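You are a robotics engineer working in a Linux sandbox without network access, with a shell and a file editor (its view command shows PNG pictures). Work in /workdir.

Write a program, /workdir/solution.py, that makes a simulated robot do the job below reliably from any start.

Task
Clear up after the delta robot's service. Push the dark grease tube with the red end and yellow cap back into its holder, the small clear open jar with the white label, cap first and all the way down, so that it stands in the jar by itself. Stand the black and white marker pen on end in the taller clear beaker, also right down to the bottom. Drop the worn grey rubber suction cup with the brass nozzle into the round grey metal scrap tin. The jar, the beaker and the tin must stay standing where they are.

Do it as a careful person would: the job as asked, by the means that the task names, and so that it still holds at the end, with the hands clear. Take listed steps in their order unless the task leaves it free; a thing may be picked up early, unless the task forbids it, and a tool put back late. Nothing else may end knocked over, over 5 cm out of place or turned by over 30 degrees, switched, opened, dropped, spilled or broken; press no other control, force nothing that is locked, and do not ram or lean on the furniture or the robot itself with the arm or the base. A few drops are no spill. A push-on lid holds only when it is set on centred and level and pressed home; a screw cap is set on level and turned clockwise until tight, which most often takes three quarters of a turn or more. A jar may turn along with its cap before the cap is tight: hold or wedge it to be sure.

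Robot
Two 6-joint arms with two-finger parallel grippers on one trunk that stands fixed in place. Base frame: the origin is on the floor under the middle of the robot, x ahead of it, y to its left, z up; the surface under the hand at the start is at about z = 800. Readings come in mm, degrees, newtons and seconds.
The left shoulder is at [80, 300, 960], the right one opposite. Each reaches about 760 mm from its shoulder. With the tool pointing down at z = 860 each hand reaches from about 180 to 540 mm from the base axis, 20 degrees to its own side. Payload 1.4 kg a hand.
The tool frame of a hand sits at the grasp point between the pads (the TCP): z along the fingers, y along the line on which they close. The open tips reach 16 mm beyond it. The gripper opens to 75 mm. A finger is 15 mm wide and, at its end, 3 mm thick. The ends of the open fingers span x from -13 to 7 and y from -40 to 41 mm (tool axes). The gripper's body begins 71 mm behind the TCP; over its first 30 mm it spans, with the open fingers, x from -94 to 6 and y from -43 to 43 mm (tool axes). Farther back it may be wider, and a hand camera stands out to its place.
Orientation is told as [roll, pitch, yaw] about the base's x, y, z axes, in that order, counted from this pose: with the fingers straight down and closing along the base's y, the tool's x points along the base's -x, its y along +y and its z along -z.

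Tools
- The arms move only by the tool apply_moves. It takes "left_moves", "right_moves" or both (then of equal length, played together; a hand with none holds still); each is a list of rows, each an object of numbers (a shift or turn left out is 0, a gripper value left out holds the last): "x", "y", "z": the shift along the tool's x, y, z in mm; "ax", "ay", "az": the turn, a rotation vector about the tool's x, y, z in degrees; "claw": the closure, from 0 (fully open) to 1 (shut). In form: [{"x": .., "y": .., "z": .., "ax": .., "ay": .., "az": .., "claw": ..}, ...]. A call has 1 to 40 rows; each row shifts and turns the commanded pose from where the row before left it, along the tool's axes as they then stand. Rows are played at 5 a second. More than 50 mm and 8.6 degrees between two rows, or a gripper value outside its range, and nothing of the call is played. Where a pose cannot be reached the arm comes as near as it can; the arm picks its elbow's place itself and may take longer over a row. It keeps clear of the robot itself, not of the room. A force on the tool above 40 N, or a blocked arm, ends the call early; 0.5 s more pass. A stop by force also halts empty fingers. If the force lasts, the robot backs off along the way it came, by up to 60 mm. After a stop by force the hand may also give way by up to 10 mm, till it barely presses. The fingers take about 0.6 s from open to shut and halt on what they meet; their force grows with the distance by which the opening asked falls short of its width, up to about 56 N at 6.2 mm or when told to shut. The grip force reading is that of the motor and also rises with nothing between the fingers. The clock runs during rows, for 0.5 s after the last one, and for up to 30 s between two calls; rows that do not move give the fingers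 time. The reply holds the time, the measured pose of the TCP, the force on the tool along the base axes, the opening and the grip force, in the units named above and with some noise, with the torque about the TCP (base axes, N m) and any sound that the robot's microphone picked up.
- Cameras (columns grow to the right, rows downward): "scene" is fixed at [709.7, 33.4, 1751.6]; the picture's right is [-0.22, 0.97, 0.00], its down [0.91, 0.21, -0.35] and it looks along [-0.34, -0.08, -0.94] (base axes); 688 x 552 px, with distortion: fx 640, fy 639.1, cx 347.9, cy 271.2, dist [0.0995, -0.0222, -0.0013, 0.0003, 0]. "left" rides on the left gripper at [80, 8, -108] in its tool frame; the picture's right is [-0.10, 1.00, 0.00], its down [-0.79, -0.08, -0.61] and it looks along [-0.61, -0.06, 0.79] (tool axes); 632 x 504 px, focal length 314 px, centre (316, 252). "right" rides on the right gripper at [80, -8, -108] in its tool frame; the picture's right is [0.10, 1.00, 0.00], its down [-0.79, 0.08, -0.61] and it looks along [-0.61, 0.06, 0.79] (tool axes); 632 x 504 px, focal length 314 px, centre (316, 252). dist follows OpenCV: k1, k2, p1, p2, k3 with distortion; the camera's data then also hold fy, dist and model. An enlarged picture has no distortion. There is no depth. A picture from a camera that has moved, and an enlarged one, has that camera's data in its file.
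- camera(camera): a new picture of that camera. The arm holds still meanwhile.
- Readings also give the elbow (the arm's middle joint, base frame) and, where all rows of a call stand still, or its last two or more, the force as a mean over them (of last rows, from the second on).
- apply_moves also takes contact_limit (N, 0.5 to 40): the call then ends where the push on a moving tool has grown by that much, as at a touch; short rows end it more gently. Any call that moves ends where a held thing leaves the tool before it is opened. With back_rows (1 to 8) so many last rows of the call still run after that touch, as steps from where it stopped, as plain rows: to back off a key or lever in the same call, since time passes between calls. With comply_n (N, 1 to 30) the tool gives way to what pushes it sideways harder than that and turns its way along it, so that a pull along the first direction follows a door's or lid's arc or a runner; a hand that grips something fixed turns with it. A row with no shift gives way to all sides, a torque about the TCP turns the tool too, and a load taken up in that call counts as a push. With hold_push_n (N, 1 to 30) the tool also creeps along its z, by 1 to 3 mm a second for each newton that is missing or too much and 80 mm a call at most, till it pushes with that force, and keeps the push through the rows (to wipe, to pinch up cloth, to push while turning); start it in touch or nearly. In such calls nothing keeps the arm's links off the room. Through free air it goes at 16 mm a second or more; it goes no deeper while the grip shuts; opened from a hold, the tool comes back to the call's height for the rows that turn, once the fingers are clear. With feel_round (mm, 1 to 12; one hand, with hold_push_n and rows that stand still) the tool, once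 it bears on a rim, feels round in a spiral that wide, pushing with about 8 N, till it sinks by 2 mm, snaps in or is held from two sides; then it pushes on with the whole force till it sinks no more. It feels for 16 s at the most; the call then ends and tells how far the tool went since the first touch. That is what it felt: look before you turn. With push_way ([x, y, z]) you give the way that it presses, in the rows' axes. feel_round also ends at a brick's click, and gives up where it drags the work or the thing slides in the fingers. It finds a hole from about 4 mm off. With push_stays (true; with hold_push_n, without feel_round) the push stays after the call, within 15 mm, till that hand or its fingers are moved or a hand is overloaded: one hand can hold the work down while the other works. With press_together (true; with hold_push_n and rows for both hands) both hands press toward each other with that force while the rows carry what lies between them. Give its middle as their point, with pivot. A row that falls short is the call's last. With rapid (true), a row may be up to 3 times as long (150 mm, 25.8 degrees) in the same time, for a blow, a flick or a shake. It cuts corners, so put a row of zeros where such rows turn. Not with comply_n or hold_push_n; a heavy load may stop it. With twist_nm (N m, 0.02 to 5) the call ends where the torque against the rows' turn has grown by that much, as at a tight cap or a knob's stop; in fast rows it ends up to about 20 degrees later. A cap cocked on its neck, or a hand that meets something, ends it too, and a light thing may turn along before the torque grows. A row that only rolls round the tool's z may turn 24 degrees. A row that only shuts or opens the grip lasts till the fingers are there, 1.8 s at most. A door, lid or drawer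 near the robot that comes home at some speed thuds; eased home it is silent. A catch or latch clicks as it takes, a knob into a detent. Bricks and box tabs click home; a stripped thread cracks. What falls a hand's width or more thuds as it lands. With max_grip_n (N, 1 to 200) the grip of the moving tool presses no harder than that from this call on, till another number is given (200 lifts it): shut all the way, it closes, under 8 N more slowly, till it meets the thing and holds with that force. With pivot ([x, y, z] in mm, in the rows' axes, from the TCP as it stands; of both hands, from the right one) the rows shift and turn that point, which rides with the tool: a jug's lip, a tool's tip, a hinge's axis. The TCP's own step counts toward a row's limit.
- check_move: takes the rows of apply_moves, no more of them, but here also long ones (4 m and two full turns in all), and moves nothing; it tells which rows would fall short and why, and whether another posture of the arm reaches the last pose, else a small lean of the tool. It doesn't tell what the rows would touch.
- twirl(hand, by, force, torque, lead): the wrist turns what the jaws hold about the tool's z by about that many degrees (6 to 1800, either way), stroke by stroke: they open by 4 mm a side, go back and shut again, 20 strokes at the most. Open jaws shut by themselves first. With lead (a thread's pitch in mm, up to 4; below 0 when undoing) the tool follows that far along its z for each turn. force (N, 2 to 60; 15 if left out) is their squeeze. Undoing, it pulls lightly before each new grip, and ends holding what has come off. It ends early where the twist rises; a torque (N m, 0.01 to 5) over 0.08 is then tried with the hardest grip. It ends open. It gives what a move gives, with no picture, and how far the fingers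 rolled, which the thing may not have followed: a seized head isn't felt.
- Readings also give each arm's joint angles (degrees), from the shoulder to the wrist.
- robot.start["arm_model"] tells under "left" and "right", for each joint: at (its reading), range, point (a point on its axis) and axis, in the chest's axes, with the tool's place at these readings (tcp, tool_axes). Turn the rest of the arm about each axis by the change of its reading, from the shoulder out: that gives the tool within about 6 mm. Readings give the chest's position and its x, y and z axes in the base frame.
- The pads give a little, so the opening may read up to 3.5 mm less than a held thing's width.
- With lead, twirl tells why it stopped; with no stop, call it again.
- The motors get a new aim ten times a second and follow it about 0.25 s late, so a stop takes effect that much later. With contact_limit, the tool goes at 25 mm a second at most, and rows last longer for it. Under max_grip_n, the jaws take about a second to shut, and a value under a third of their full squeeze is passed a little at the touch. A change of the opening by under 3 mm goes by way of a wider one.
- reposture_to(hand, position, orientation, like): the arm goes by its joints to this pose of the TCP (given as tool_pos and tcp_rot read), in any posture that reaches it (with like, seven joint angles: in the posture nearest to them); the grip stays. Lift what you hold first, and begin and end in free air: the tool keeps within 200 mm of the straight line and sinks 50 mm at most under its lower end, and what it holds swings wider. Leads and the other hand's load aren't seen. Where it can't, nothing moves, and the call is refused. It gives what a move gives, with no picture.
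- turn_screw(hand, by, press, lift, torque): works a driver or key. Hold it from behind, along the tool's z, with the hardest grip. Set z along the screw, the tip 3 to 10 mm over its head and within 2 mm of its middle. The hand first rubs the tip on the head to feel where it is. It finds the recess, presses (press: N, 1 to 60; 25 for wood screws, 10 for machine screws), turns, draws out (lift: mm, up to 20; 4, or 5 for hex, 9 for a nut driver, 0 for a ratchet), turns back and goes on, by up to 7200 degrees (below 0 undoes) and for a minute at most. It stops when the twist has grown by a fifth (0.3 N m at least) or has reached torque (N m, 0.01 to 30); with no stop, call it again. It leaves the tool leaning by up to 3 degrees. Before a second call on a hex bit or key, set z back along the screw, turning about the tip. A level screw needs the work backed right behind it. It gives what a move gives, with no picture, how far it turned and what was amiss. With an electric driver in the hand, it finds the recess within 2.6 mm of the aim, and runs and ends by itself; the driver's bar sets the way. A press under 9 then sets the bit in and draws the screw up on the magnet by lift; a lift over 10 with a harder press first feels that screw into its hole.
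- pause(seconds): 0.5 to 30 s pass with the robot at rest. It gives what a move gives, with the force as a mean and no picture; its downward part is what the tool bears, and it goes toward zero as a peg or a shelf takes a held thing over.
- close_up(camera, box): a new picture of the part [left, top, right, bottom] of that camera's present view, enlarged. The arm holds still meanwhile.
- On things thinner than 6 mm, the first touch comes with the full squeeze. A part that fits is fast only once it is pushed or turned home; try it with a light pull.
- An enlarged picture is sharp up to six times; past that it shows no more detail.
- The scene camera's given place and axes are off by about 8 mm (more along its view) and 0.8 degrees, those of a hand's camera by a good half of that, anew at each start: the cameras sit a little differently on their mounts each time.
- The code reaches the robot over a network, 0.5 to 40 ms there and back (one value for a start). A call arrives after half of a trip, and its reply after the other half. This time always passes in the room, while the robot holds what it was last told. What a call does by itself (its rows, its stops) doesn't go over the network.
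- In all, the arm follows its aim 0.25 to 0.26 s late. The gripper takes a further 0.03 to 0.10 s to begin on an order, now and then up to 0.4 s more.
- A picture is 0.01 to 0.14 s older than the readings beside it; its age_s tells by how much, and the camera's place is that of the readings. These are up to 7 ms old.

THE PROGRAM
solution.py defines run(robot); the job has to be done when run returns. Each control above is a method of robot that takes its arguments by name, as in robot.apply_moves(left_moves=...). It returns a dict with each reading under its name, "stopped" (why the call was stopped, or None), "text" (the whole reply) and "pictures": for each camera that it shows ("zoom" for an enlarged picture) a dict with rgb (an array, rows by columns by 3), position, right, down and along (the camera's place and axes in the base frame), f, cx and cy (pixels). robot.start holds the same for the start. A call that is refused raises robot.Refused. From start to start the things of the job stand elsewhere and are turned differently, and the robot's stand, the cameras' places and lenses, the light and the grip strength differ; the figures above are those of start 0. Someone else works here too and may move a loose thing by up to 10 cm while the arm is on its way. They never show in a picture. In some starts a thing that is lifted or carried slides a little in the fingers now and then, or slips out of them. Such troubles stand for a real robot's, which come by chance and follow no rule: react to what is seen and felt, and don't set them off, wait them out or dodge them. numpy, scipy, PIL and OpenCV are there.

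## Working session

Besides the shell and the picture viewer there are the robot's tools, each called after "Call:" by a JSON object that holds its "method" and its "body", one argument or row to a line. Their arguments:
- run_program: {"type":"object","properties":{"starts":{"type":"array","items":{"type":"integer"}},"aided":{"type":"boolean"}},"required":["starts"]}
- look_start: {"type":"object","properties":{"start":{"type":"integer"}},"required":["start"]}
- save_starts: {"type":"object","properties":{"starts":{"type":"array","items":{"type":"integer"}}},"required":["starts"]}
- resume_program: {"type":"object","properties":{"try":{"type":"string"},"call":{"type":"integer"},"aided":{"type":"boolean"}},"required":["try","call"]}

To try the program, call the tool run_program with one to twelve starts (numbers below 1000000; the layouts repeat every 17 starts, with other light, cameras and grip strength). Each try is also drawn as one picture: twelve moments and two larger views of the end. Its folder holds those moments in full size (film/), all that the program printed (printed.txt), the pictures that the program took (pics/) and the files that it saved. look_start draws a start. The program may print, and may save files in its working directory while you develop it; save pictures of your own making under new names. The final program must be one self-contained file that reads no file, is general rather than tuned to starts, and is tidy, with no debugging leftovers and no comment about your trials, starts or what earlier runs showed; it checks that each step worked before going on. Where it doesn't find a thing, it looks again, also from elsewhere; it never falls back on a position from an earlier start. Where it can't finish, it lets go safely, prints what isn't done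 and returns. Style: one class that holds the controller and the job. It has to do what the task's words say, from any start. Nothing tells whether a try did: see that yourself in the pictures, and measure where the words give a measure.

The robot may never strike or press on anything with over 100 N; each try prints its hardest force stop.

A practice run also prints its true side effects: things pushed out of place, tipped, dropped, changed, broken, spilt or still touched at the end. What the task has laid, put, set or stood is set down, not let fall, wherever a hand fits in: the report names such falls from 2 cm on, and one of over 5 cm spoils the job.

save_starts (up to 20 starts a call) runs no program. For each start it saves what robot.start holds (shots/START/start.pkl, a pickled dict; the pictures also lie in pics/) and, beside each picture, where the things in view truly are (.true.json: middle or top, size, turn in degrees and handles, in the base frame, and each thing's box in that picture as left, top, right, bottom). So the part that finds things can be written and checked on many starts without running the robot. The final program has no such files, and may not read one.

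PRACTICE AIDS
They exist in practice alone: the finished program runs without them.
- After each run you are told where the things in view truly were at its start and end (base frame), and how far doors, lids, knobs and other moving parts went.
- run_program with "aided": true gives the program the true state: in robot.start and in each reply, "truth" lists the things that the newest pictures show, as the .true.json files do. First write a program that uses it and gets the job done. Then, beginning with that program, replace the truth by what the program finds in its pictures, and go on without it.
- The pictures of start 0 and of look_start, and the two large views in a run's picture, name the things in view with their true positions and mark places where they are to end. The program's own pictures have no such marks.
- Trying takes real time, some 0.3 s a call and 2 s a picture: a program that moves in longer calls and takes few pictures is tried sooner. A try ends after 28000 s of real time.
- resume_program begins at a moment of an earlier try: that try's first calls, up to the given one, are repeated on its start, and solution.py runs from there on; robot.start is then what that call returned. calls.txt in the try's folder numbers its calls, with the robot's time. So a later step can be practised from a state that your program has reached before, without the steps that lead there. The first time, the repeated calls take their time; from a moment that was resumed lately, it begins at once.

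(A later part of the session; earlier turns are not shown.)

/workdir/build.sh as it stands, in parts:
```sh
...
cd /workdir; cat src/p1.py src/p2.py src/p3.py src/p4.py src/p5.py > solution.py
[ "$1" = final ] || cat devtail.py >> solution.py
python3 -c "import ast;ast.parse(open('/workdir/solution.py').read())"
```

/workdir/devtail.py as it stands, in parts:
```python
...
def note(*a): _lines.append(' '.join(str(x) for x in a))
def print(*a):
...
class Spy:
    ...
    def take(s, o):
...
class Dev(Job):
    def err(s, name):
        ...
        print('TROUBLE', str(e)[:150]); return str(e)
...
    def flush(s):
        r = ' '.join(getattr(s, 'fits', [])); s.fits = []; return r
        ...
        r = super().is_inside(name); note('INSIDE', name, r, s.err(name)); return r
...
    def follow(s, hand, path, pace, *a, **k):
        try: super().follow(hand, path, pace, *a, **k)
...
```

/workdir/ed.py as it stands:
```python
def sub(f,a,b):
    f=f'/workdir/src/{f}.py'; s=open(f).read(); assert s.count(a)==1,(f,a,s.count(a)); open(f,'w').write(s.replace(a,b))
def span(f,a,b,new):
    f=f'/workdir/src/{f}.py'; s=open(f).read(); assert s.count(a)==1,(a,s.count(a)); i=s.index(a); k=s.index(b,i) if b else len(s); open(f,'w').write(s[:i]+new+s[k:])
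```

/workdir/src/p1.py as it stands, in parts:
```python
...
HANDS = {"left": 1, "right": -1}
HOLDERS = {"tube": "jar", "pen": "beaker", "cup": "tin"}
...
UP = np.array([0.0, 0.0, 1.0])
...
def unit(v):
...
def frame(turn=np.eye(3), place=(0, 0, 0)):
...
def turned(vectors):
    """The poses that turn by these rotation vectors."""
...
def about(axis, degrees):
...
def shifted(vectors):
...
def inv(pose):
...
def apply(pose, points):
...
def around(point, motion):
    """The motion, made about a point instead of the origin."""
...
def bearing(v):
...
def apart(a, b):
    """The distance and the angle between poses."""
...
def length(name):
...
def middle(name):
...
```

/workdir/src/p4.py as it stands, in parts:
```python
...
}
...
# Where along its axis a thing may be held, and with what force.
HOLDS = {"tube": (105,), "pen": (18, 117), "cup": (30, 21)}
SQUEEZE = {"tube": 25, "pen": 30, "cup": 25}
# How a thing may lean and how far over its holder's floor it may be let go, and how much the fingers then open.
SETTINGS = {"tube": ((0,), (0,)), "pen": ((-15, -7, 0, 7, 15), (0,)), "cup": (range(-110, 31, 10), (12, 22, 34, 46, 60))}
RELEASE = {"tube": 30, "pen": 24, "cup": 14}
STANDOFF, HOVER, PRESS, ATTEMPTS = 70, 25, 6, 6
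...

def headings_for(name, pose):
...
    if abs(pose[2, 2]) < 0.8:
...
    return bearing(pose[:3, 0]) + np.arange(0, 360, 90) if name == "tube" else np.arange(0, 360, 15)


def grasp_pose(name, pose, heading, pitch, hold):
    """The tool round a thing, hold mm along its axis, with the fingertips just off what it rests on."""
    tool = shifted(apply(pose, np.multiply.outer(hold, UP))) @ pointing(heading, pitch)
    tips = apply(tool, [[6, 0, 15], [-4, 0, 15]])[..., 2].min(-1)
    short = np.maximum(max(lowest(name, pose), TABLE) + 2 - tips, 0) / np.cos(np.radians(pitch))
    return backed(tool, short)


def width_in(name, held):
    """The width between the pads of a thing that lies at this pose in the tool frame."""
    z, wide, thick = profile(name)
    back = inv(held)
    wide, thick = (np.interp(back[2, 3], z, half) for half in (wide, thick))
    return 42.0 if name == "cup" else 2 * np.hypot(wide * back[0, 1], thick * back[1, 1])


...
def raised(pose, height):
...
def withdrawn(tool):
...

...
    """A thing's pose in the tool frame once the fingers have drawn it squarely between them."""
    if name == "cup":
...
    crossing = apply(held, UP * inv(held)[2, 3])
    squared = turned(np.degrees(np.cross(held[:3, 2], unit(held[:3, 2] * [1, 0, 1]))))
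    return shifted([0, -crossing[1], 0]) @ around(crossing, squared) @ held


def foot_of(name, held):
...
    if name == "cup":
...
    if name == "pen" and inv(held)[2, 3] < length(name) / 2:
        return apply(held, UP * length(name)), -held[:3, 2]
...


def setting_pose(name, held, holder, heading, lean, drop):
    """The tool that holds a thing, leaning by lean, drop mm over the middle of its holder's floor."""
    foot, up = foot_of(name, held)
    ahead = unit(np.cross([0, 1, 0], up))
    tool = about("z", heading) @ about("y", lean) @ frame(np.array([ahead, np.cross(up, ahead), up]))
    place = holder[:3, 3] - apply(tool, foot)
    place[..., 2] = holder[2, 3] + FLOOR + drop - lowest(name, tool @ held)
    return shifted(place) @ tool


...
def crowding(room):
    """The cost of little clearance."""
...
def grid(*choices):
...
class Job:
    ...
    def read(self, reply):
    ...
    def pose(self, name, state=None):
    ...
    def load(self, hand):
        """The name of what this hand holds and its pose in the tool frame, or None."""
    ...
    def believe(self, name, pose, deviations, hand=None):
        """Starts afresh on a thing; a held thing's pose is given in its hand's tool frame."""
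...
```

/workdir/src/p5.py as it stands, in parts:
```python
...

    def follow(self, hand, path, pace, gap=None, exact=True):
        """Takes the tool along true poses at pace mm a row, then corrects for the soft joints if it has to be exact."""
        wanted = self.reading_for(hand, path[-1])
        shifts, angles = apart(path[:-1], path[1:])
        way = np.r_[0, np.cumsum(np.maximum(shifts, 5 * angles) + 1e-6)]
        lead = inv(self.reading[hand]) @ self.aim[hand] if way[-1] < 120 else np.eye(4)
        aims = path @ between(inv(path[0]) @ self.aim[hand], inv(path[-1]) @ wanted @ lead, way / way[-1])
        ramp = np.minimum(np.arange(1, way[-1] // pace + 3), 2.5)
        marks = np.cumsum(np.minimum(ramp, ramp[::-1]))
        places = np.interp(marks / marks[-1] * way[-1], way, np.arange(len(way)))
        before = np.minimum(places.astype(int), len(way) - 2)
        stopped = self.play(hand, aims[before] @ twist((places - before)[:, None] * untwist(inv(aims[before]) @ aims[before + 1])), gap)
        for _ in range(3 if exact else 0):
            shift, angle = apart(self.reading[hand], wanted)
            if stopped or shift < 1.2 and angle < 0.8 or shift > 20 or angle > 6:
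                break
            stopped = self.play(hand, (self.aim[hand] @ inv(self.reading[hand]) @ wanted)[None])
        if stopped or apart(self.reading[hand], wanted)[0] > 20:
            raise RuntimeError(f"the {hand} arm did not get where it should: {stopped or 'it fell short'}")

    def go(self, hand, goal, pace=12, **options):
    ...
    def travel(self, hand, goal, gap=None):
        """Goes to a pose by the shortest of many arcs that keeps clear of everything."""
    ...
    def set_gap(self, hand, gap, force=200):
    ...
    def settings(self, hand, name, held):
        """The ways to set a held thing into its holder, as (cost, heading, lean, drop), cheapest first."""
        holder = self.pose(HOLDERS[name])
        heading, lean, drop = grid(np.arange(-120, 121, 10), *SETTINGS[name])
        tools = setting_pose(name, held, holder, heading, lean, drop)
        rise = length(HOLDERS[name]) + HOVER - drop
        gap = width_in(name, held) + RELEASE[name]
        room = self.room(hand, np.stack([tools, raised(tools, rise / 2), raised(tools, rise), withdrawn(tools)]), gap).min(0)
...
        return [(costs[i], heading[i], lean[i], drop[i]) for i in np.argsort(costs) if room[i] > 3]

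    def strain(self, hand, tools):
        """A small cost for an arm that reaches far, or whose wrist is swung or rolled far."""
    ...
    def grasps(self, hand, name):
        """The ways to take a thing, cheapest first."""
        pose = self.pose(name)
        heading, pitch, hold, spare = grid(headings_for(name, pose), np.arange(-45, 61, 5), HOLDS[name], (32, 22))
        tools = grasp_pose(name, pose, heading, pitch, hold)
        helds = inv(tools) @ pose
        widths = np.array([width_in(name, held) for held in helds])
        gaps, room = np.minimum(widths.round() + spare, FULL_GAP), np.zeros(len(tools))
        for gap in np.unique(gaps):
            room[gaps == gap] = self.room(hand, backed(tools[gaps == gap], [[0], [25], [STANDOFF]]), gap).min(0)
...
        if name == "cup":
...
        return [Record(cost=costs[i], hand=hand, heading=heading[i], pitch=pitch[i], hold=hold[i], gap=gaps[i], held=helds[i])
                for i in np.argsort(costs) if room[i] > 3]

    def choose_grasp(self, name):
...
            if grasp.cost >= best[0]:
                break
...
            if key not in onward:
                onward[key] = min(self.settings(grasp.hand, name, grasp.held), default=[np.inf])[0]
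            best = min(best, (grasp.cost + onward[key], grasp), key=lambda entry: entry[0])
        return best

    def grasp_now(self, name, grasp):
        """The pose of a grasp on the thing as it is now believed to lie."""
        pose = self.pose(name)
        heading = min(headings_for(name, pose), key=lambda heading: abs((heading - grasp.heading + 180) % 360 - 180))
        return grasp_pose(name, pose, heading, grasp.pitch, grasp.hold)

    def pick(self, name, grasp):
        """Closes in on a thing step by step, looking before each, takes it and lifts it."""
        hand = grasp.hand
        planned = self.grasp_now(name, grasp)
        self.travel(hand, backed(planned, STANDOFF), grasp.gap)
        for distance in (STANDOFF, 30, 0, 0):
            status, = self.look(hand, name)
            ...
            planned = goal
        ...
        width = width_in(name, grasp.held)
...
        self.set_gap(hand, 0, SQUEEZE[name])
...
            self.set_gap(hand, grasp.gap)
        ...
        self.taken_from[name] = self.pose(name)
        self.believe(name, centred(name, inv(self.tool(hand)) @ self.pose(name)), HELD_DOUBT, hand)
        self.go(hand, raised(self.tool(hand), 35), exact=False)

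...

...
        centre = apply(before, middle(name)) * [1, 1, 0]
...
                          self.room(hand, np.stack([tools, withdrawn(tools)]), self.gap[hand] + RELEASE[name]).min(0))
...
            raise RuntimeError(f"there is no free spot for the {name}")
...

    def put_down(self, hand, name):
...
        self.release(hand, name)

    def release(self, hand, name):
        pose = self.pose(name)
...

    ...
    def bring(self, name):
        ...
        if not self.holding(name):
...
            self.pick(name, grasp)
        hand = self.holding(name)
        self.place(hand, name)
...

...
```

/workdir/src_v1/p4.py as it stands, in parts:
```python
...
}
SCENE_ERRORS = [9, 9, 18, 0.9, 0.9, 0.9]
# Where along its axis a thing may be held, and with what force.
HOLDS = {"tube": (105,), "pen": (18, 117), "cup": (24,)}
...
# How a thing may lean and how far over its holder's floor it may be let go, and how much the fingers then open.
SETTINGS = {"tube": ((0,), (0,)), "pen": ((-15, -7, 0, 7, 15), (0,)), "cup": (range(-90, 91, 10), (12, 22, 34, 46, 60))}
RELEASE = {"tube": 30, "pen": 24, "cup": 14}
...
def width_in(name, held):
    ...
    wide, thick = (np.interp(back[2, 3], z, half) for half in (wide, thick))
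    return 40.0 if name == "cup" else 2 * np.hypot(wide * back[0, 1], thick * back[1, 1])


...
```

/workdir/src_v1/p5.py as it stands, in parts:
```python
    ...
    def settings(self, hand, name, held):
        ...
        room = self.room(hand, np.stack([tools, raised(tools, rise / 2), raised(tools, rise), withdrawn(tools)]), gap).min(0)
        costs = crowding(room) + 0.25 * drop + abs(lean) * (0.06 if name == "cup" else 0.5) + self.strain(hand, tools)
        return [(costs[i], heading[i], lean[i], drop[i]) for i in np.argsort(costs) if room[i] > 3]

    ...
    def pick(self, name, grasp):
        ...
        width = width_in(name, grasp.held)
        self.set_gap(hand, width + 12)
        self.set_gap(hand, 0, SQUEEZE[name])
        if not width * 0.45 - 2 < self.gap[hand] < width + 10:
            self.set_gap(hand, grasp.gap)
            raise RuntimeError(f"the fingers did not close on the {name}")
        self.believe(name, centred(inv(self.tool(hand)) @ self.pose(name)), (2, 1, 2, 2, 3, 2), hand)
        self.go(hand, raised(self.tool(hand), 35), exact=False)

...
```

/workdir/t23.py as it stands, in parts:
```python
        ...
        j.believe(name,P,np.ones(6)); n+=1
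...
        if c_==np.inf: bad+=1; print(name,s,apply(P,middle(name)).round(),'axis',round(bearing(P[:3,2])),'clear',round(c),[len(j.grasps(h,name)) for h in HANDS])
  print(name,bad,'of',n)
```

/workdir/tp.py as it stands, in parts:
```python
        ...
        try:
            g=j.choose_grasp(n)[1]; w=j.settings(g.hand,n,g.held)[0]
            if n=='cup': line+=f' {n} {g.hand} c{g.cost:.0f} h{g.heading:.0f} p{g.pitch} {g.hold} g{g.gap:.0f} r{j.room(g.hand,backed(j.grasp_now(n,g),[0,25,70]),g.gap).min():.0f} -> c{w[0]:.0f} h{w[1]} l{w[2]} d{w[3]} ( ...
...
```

```bash
cd /workdir && grep -c "def put_down" src/p5.py && python3 - <<'EOF'
from ed import *
span('p4','def headings_for','def grasp_pose','''def headings_for(name, pose):
    """The headings from which level fingers can close on a thing."""
    if abs(pose[2, 2]) < 0.8:
        return bearing(pose[:3, 2]) + np.arange(0, 360, 15 if name == "cup" else 180)
    return bearing(pose[:3, 0]) + np.arange(0, 360, 90) if name == "tube" else np.arange(0, 360, 15)


''')
sub('p4','"cup": (30,)}','"cup": (30, 21)}')
sub('p4','(range(-90, 91, 10), (12, 22, 34, 46, 60))','(range(-110, 31, 10), (12, 22, 34, 46, 60))')
sub('p4','return 40.0 if name == "cup"','return 42.0 if name == "cup"')
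span('p4','def centred','def setting_pose','''def centred(name, held):
    """A thing's pose in the tool frame once the fingers have drawn it squarely between them."""
    if name == "cup":
        return shifted([0, -apply(held, middle(name))[1], 0]) @ held
    crossing = apply(held, UP * inv(held)[2, 3])
    squared = turned(np.degrees(np.cross(held[:3, 2], unit(held[:3, 2] * [1, 0, 1]))))
    return shifted([0, -crossing[1], 0]) @ around(crossing, squared) @ held


def foot_of(name, held):
    """The point of a held thing that goes over the middle of its holder, and the way up from it, in the tool frame."""
    if name == "cup":
        return apply(held, middle(name)), -UP
    if name == "pen" and inv(held)[2, 3] < length(name) / 2:
        return apply(held, UP * length(name)), -held[:3, 2]
    return held[:3, 3], held[:3, 2]


''')
sub('p5','centred(inv(','centred(name, inv(')
sub('p5','''        costs = crowding(room) + 0.25 * drop + abs(lean) * (0.06 if name == "cup" else 0.5) + self.strain(hand, tools)
''','''        tilt = np.degrees(np.arccos(np.minimum(abs((tools @ held)[:, 2, 2]), 1)))
        costs = crowding(room) + self.strain(hand, tools) + 0.25 * drop + tilt * (0.06 if name == "cup" else 0.5)
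''')
sub('p5','''        costs = crowding(room) + self.strain(hand, tools) + 0.3 * widths
        costs += 0.1 * abs(pitch - (40 if abs(pose[2, 2]) > 0.8 else 0))
''','''        standing, askew = abs(pose[2, 2]) > 0.8, abs(helds[:, 1, 2])
        costs = crowding(room) + self.strain(hand, tools) + 0.3 * widths + 0.1 * abs(pitch - 40 * standing)
        if name == "cup":
            costs += askew * (30 - 24 * askew) + 6 * (hold != HOLDS[name][0 if standing else 1])
''')
span('p5','    def choose_grasp','    def grasp_now','''    def choose_grasp(self, name):
        """The grasp that is cheapest together with the setting down that it allows; that cost is infinite for none."""
        grasps = sorted((grasp for hand in HANDS for grasp in self.grasps(hand, name)), key=lambda grasp: grasp.cost)
        best, onward = (np.inf, grasps[0] if grasps else None), {}
        for grasp in grasps:
            if grasp.cost >= best[0]:
                break
            key = grasp.hand, grasp.hold, *np.round(grasp.held[:3, 2], 1)
            if key not in onward:
                onward[key] = min(self.settings(grasp.hand, name, grasp.held), default=[np.inf])[0]
            best = min(best, (grasp.cost + onward[key], grasp), key=lambda entry: entry[0])
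        return best

''')
sub('p5','''        self.set_gap(hand, width + 12)
        self.set_gap(hand, 0, SQUEEZE[name])
        if not width * 0.45 - 2 < self.gap[hand] < width + 10:''','''        self.set_gap(hand, width + 14, SQUEEZE[name])
        self.set_gap(hand, 0, SQUEEZE[name])
        if not width * 0.45 - 2 < self.gap[hand] < width + 16:''')
span('p5','    def put_down','    def release','''    def spot_for(self, hand, name):
        """The tool setting a held thing on a free spot as it rested before, if possible where it is easy to take."""
        held, before = self.load(hand)[1], self.taken_from[name]
        x, y, turn = grid(np.arange(370, 531, 40), np.arange(-240, 281, 40), np.arange(-90, 91, 30))
        centre = apply(before, middle(name)) * [1, 1, 0]
        tools = shifted(np.c_[x, y, 0 * x]) @ about("z", turn) @ shifted(-centre) @ before @ inv(held)
        room = np.minimum(self.room(hand, raised(tools, 25), self.gap[hand], (name, held)),
                          self.room(hand, np.stack([tools, withdrawn(tools)]), self.gap[hand] + RELEASE[name]).min(0))
        order = np.argsort(crowding(room) + 0.02 * apart(self.tool(hand), tools)[0])
        tools, costs = tools[order[room[order] > 3]][:60:3], []
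        if not len(tools):
            raise RuntimeError(f"there is no free spot for the {name}")
        for tool in tools if HOLDERS[name] in self.things else ():
            self.believe(name, tool @ held, np.ones(6))
            costs.append(self.choose_grasp(name)[0])
        self.believe(name, held, HELD_DOUBT, hand)
        return tools[np.argmin(costs or 0)]

    def put_down(self, hand, name):
        tool = self.spot_for(hand, name)
        self.travel(hand, raised(tool, 35))
        self.go(hand, raised(tool, 2), pace=8)
        self.go(hand, raised(self.tool(hand), -PRESS / 2), pace=4, exact=False)
        self.release(hand, name)

''')
sub('p5','(2, 1, 2, 2, 3, 2), hand)','HELD_DOUBT, hand)')
sub('p4','SCENE_ERRORS = [9, 9, 18, 0.9, 0.9, 0.9]\n','SCENE_ERRORS = (9, 9, 18, 0.9, 0.9, 0.9)\nHELD_DOUBT = (2, 1, 2, 2, 3, 2)\n')
sub('p5','''            self.pick(name, self.choose_grasp(name))
''','''            _, grasp = self.choose_grasp(name)
            if grasp is None:
                raise RuntimeError(f"neither hand can get at the {name}")
            self.pick(name, grasp)
''')
s=open('devtail.py').read()
i=s.index('    def choose_grasp'); k=s.index('    def follow')
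s=s[:i]+'''    def pick(s, name, g):
        note('GRASP', name, {k: (round(float(v), 1) if k != 'hand' else v) for k, v in vars(g).items() if k != 'held'}, np.array(s.settings(g.hand, name, g.held)[:1]), s.err(name)); super().pick(name, g)
'''+s[k:]
s=s.replace("    def flush(s):","    def put_down(s, hand, name):\n        print('PUTDOWN', name); super().put_down(hand, name)\n    def flush(s):")
open('devtail.py','w').write(s)
s=open('tp.py').read().replace("g=j.choose_grasp(n);","g=j.choose_grasp(n)[1];"); open('tp.py','w').write(s)
s=open('t23.py').read().replace("try: g=j.choose_grasp(name)\n        except RuntimeError: bad+=1;","c_,g=j.choose_grasp(name)\n        if c_==np.inf: bad+=1;"); open('t23.py','w').write(s)
EOF
./build.sh && time python3 tp.py 1 3 6 7 14 && time python3 t23.py
```

```text
1
1: cup right c15 h315 p40 30 g74 r18 -> c20 h40 l-70 d60 (5s) |
3: cup right c24 h30 p20 30 g64 r13 -> c18 h0 l-70 d46 (1s) |
6: cup right c35 h120 p-30 30 g64 r10 -> c22 h20 l-70 d60 (1s) |
7: cup left c23 h300 p50 30 g64 r12 -> c15 h10 l-70 d46 (3s) |
14: cup right c26 h75 p20 30 g64 r11 -> c16 h40 l-60 d46 (1s) |
tube 2 [372. 112. 815.] axis -10 clear 4 [17, 26]
tube 7 [363. 146. 815.] axis 0 clear 8 [18, 10]
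tube 7 [382. 181. 815.] axis -20 clear 5 [17, 0]
tube 12 [365. 123. 815.] axis -50 clear 18 [16, 0]
tube 12 [420. 144. 815.] axis -90 clear 1 [12, 0]
tube 5 of 60
pen 2 [445. -28. 809.] axis -132 clear 10 [0, 0]
pen 5 [459. -83. 809.] axis 180 clear 59 [24, 36]
pen 5 [470. -20. 809.] axis 0 clear 26 [31, 33]
pen 3 of 60
cup 1 [ 670. -162.  820.] axis 70 clear 0 [0, 0]
cup 1 [640. -88. 820.] axis 130 clear 8 [0, 0]
cup 1 [628. -86. 820.] axis -90 clear 9 [0, 0]
cup 1 [ 578. -189.  820.] axis -130 clear 19 [0, 0]
cup 1 [ 638. -168.  820.] axis -150 clear 29 [0, 0]
cup 1 [ 587. -185.  820.] axis -10 clear 21 [0, 0]
cup 1 [629. -75. 820.] axis 150 clear 14 [0, 0]
cup 1 [ 634. -146.  820.] axis -110 clear 22 [0, 0]
cup 1 [ 679. -205.  820.] axis -90 clear 13 [0, 0]
cup 1 [591. -52. 820.] axis -50 clear 6 [0, 0]
cup 2 [541. -57. 820.] axis 70 clear 18 [0, 0]
cup 5 [ 611. -102.  820.] axis -30 clear 23 [0, 0]
cup 5 [674. -40. 820.] axis -130 clear 4 [0, 0]
cup 7 [612. -34. 820.] axis -170 clear 17 [0, 0]
cup 7 [ 688. -135.  820.] axis 90 clear 30 [0, 0]
cup 7 [ 663. -164.  820.] axis -110 clear 4 [0, 0]
cup 7 [642. -58. 820.] axis 170 clear 0 [0, 0]
cup 7 [ 675. -158.  820.] axis 10 clear 21 [0, 0]
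cup 7 [ 649. -175.  820.] axis -170 clear 4 [0, 0]
cup 7 [ 553. -161.  820.] axis 30 clear 13 [0, 0]
cup 7 [ 679. -147.  820.] axis -130 clear 23 [0, 0]
cup 12 [628. -81. 820.] axis -110 clear 8 [0, 0]
cup 12 [589. -31. 820.] axis 30 clear 2 [0, 0]
cup 12 [595. -31. 820.] axis -90 clear 16 [0, 0]
cup 12 [583. -54. 820.] axis -130 clear 12 [0, 0]
cup 12 [589. -51. 820.] axis 30 clear 10 [0, 0]
cup 26 of 60
real	0m17.273s
user	0m16.659s
sys	0m0.680s

real	1m31.068s
user	1m29.735s
sys	0m1.544s
```

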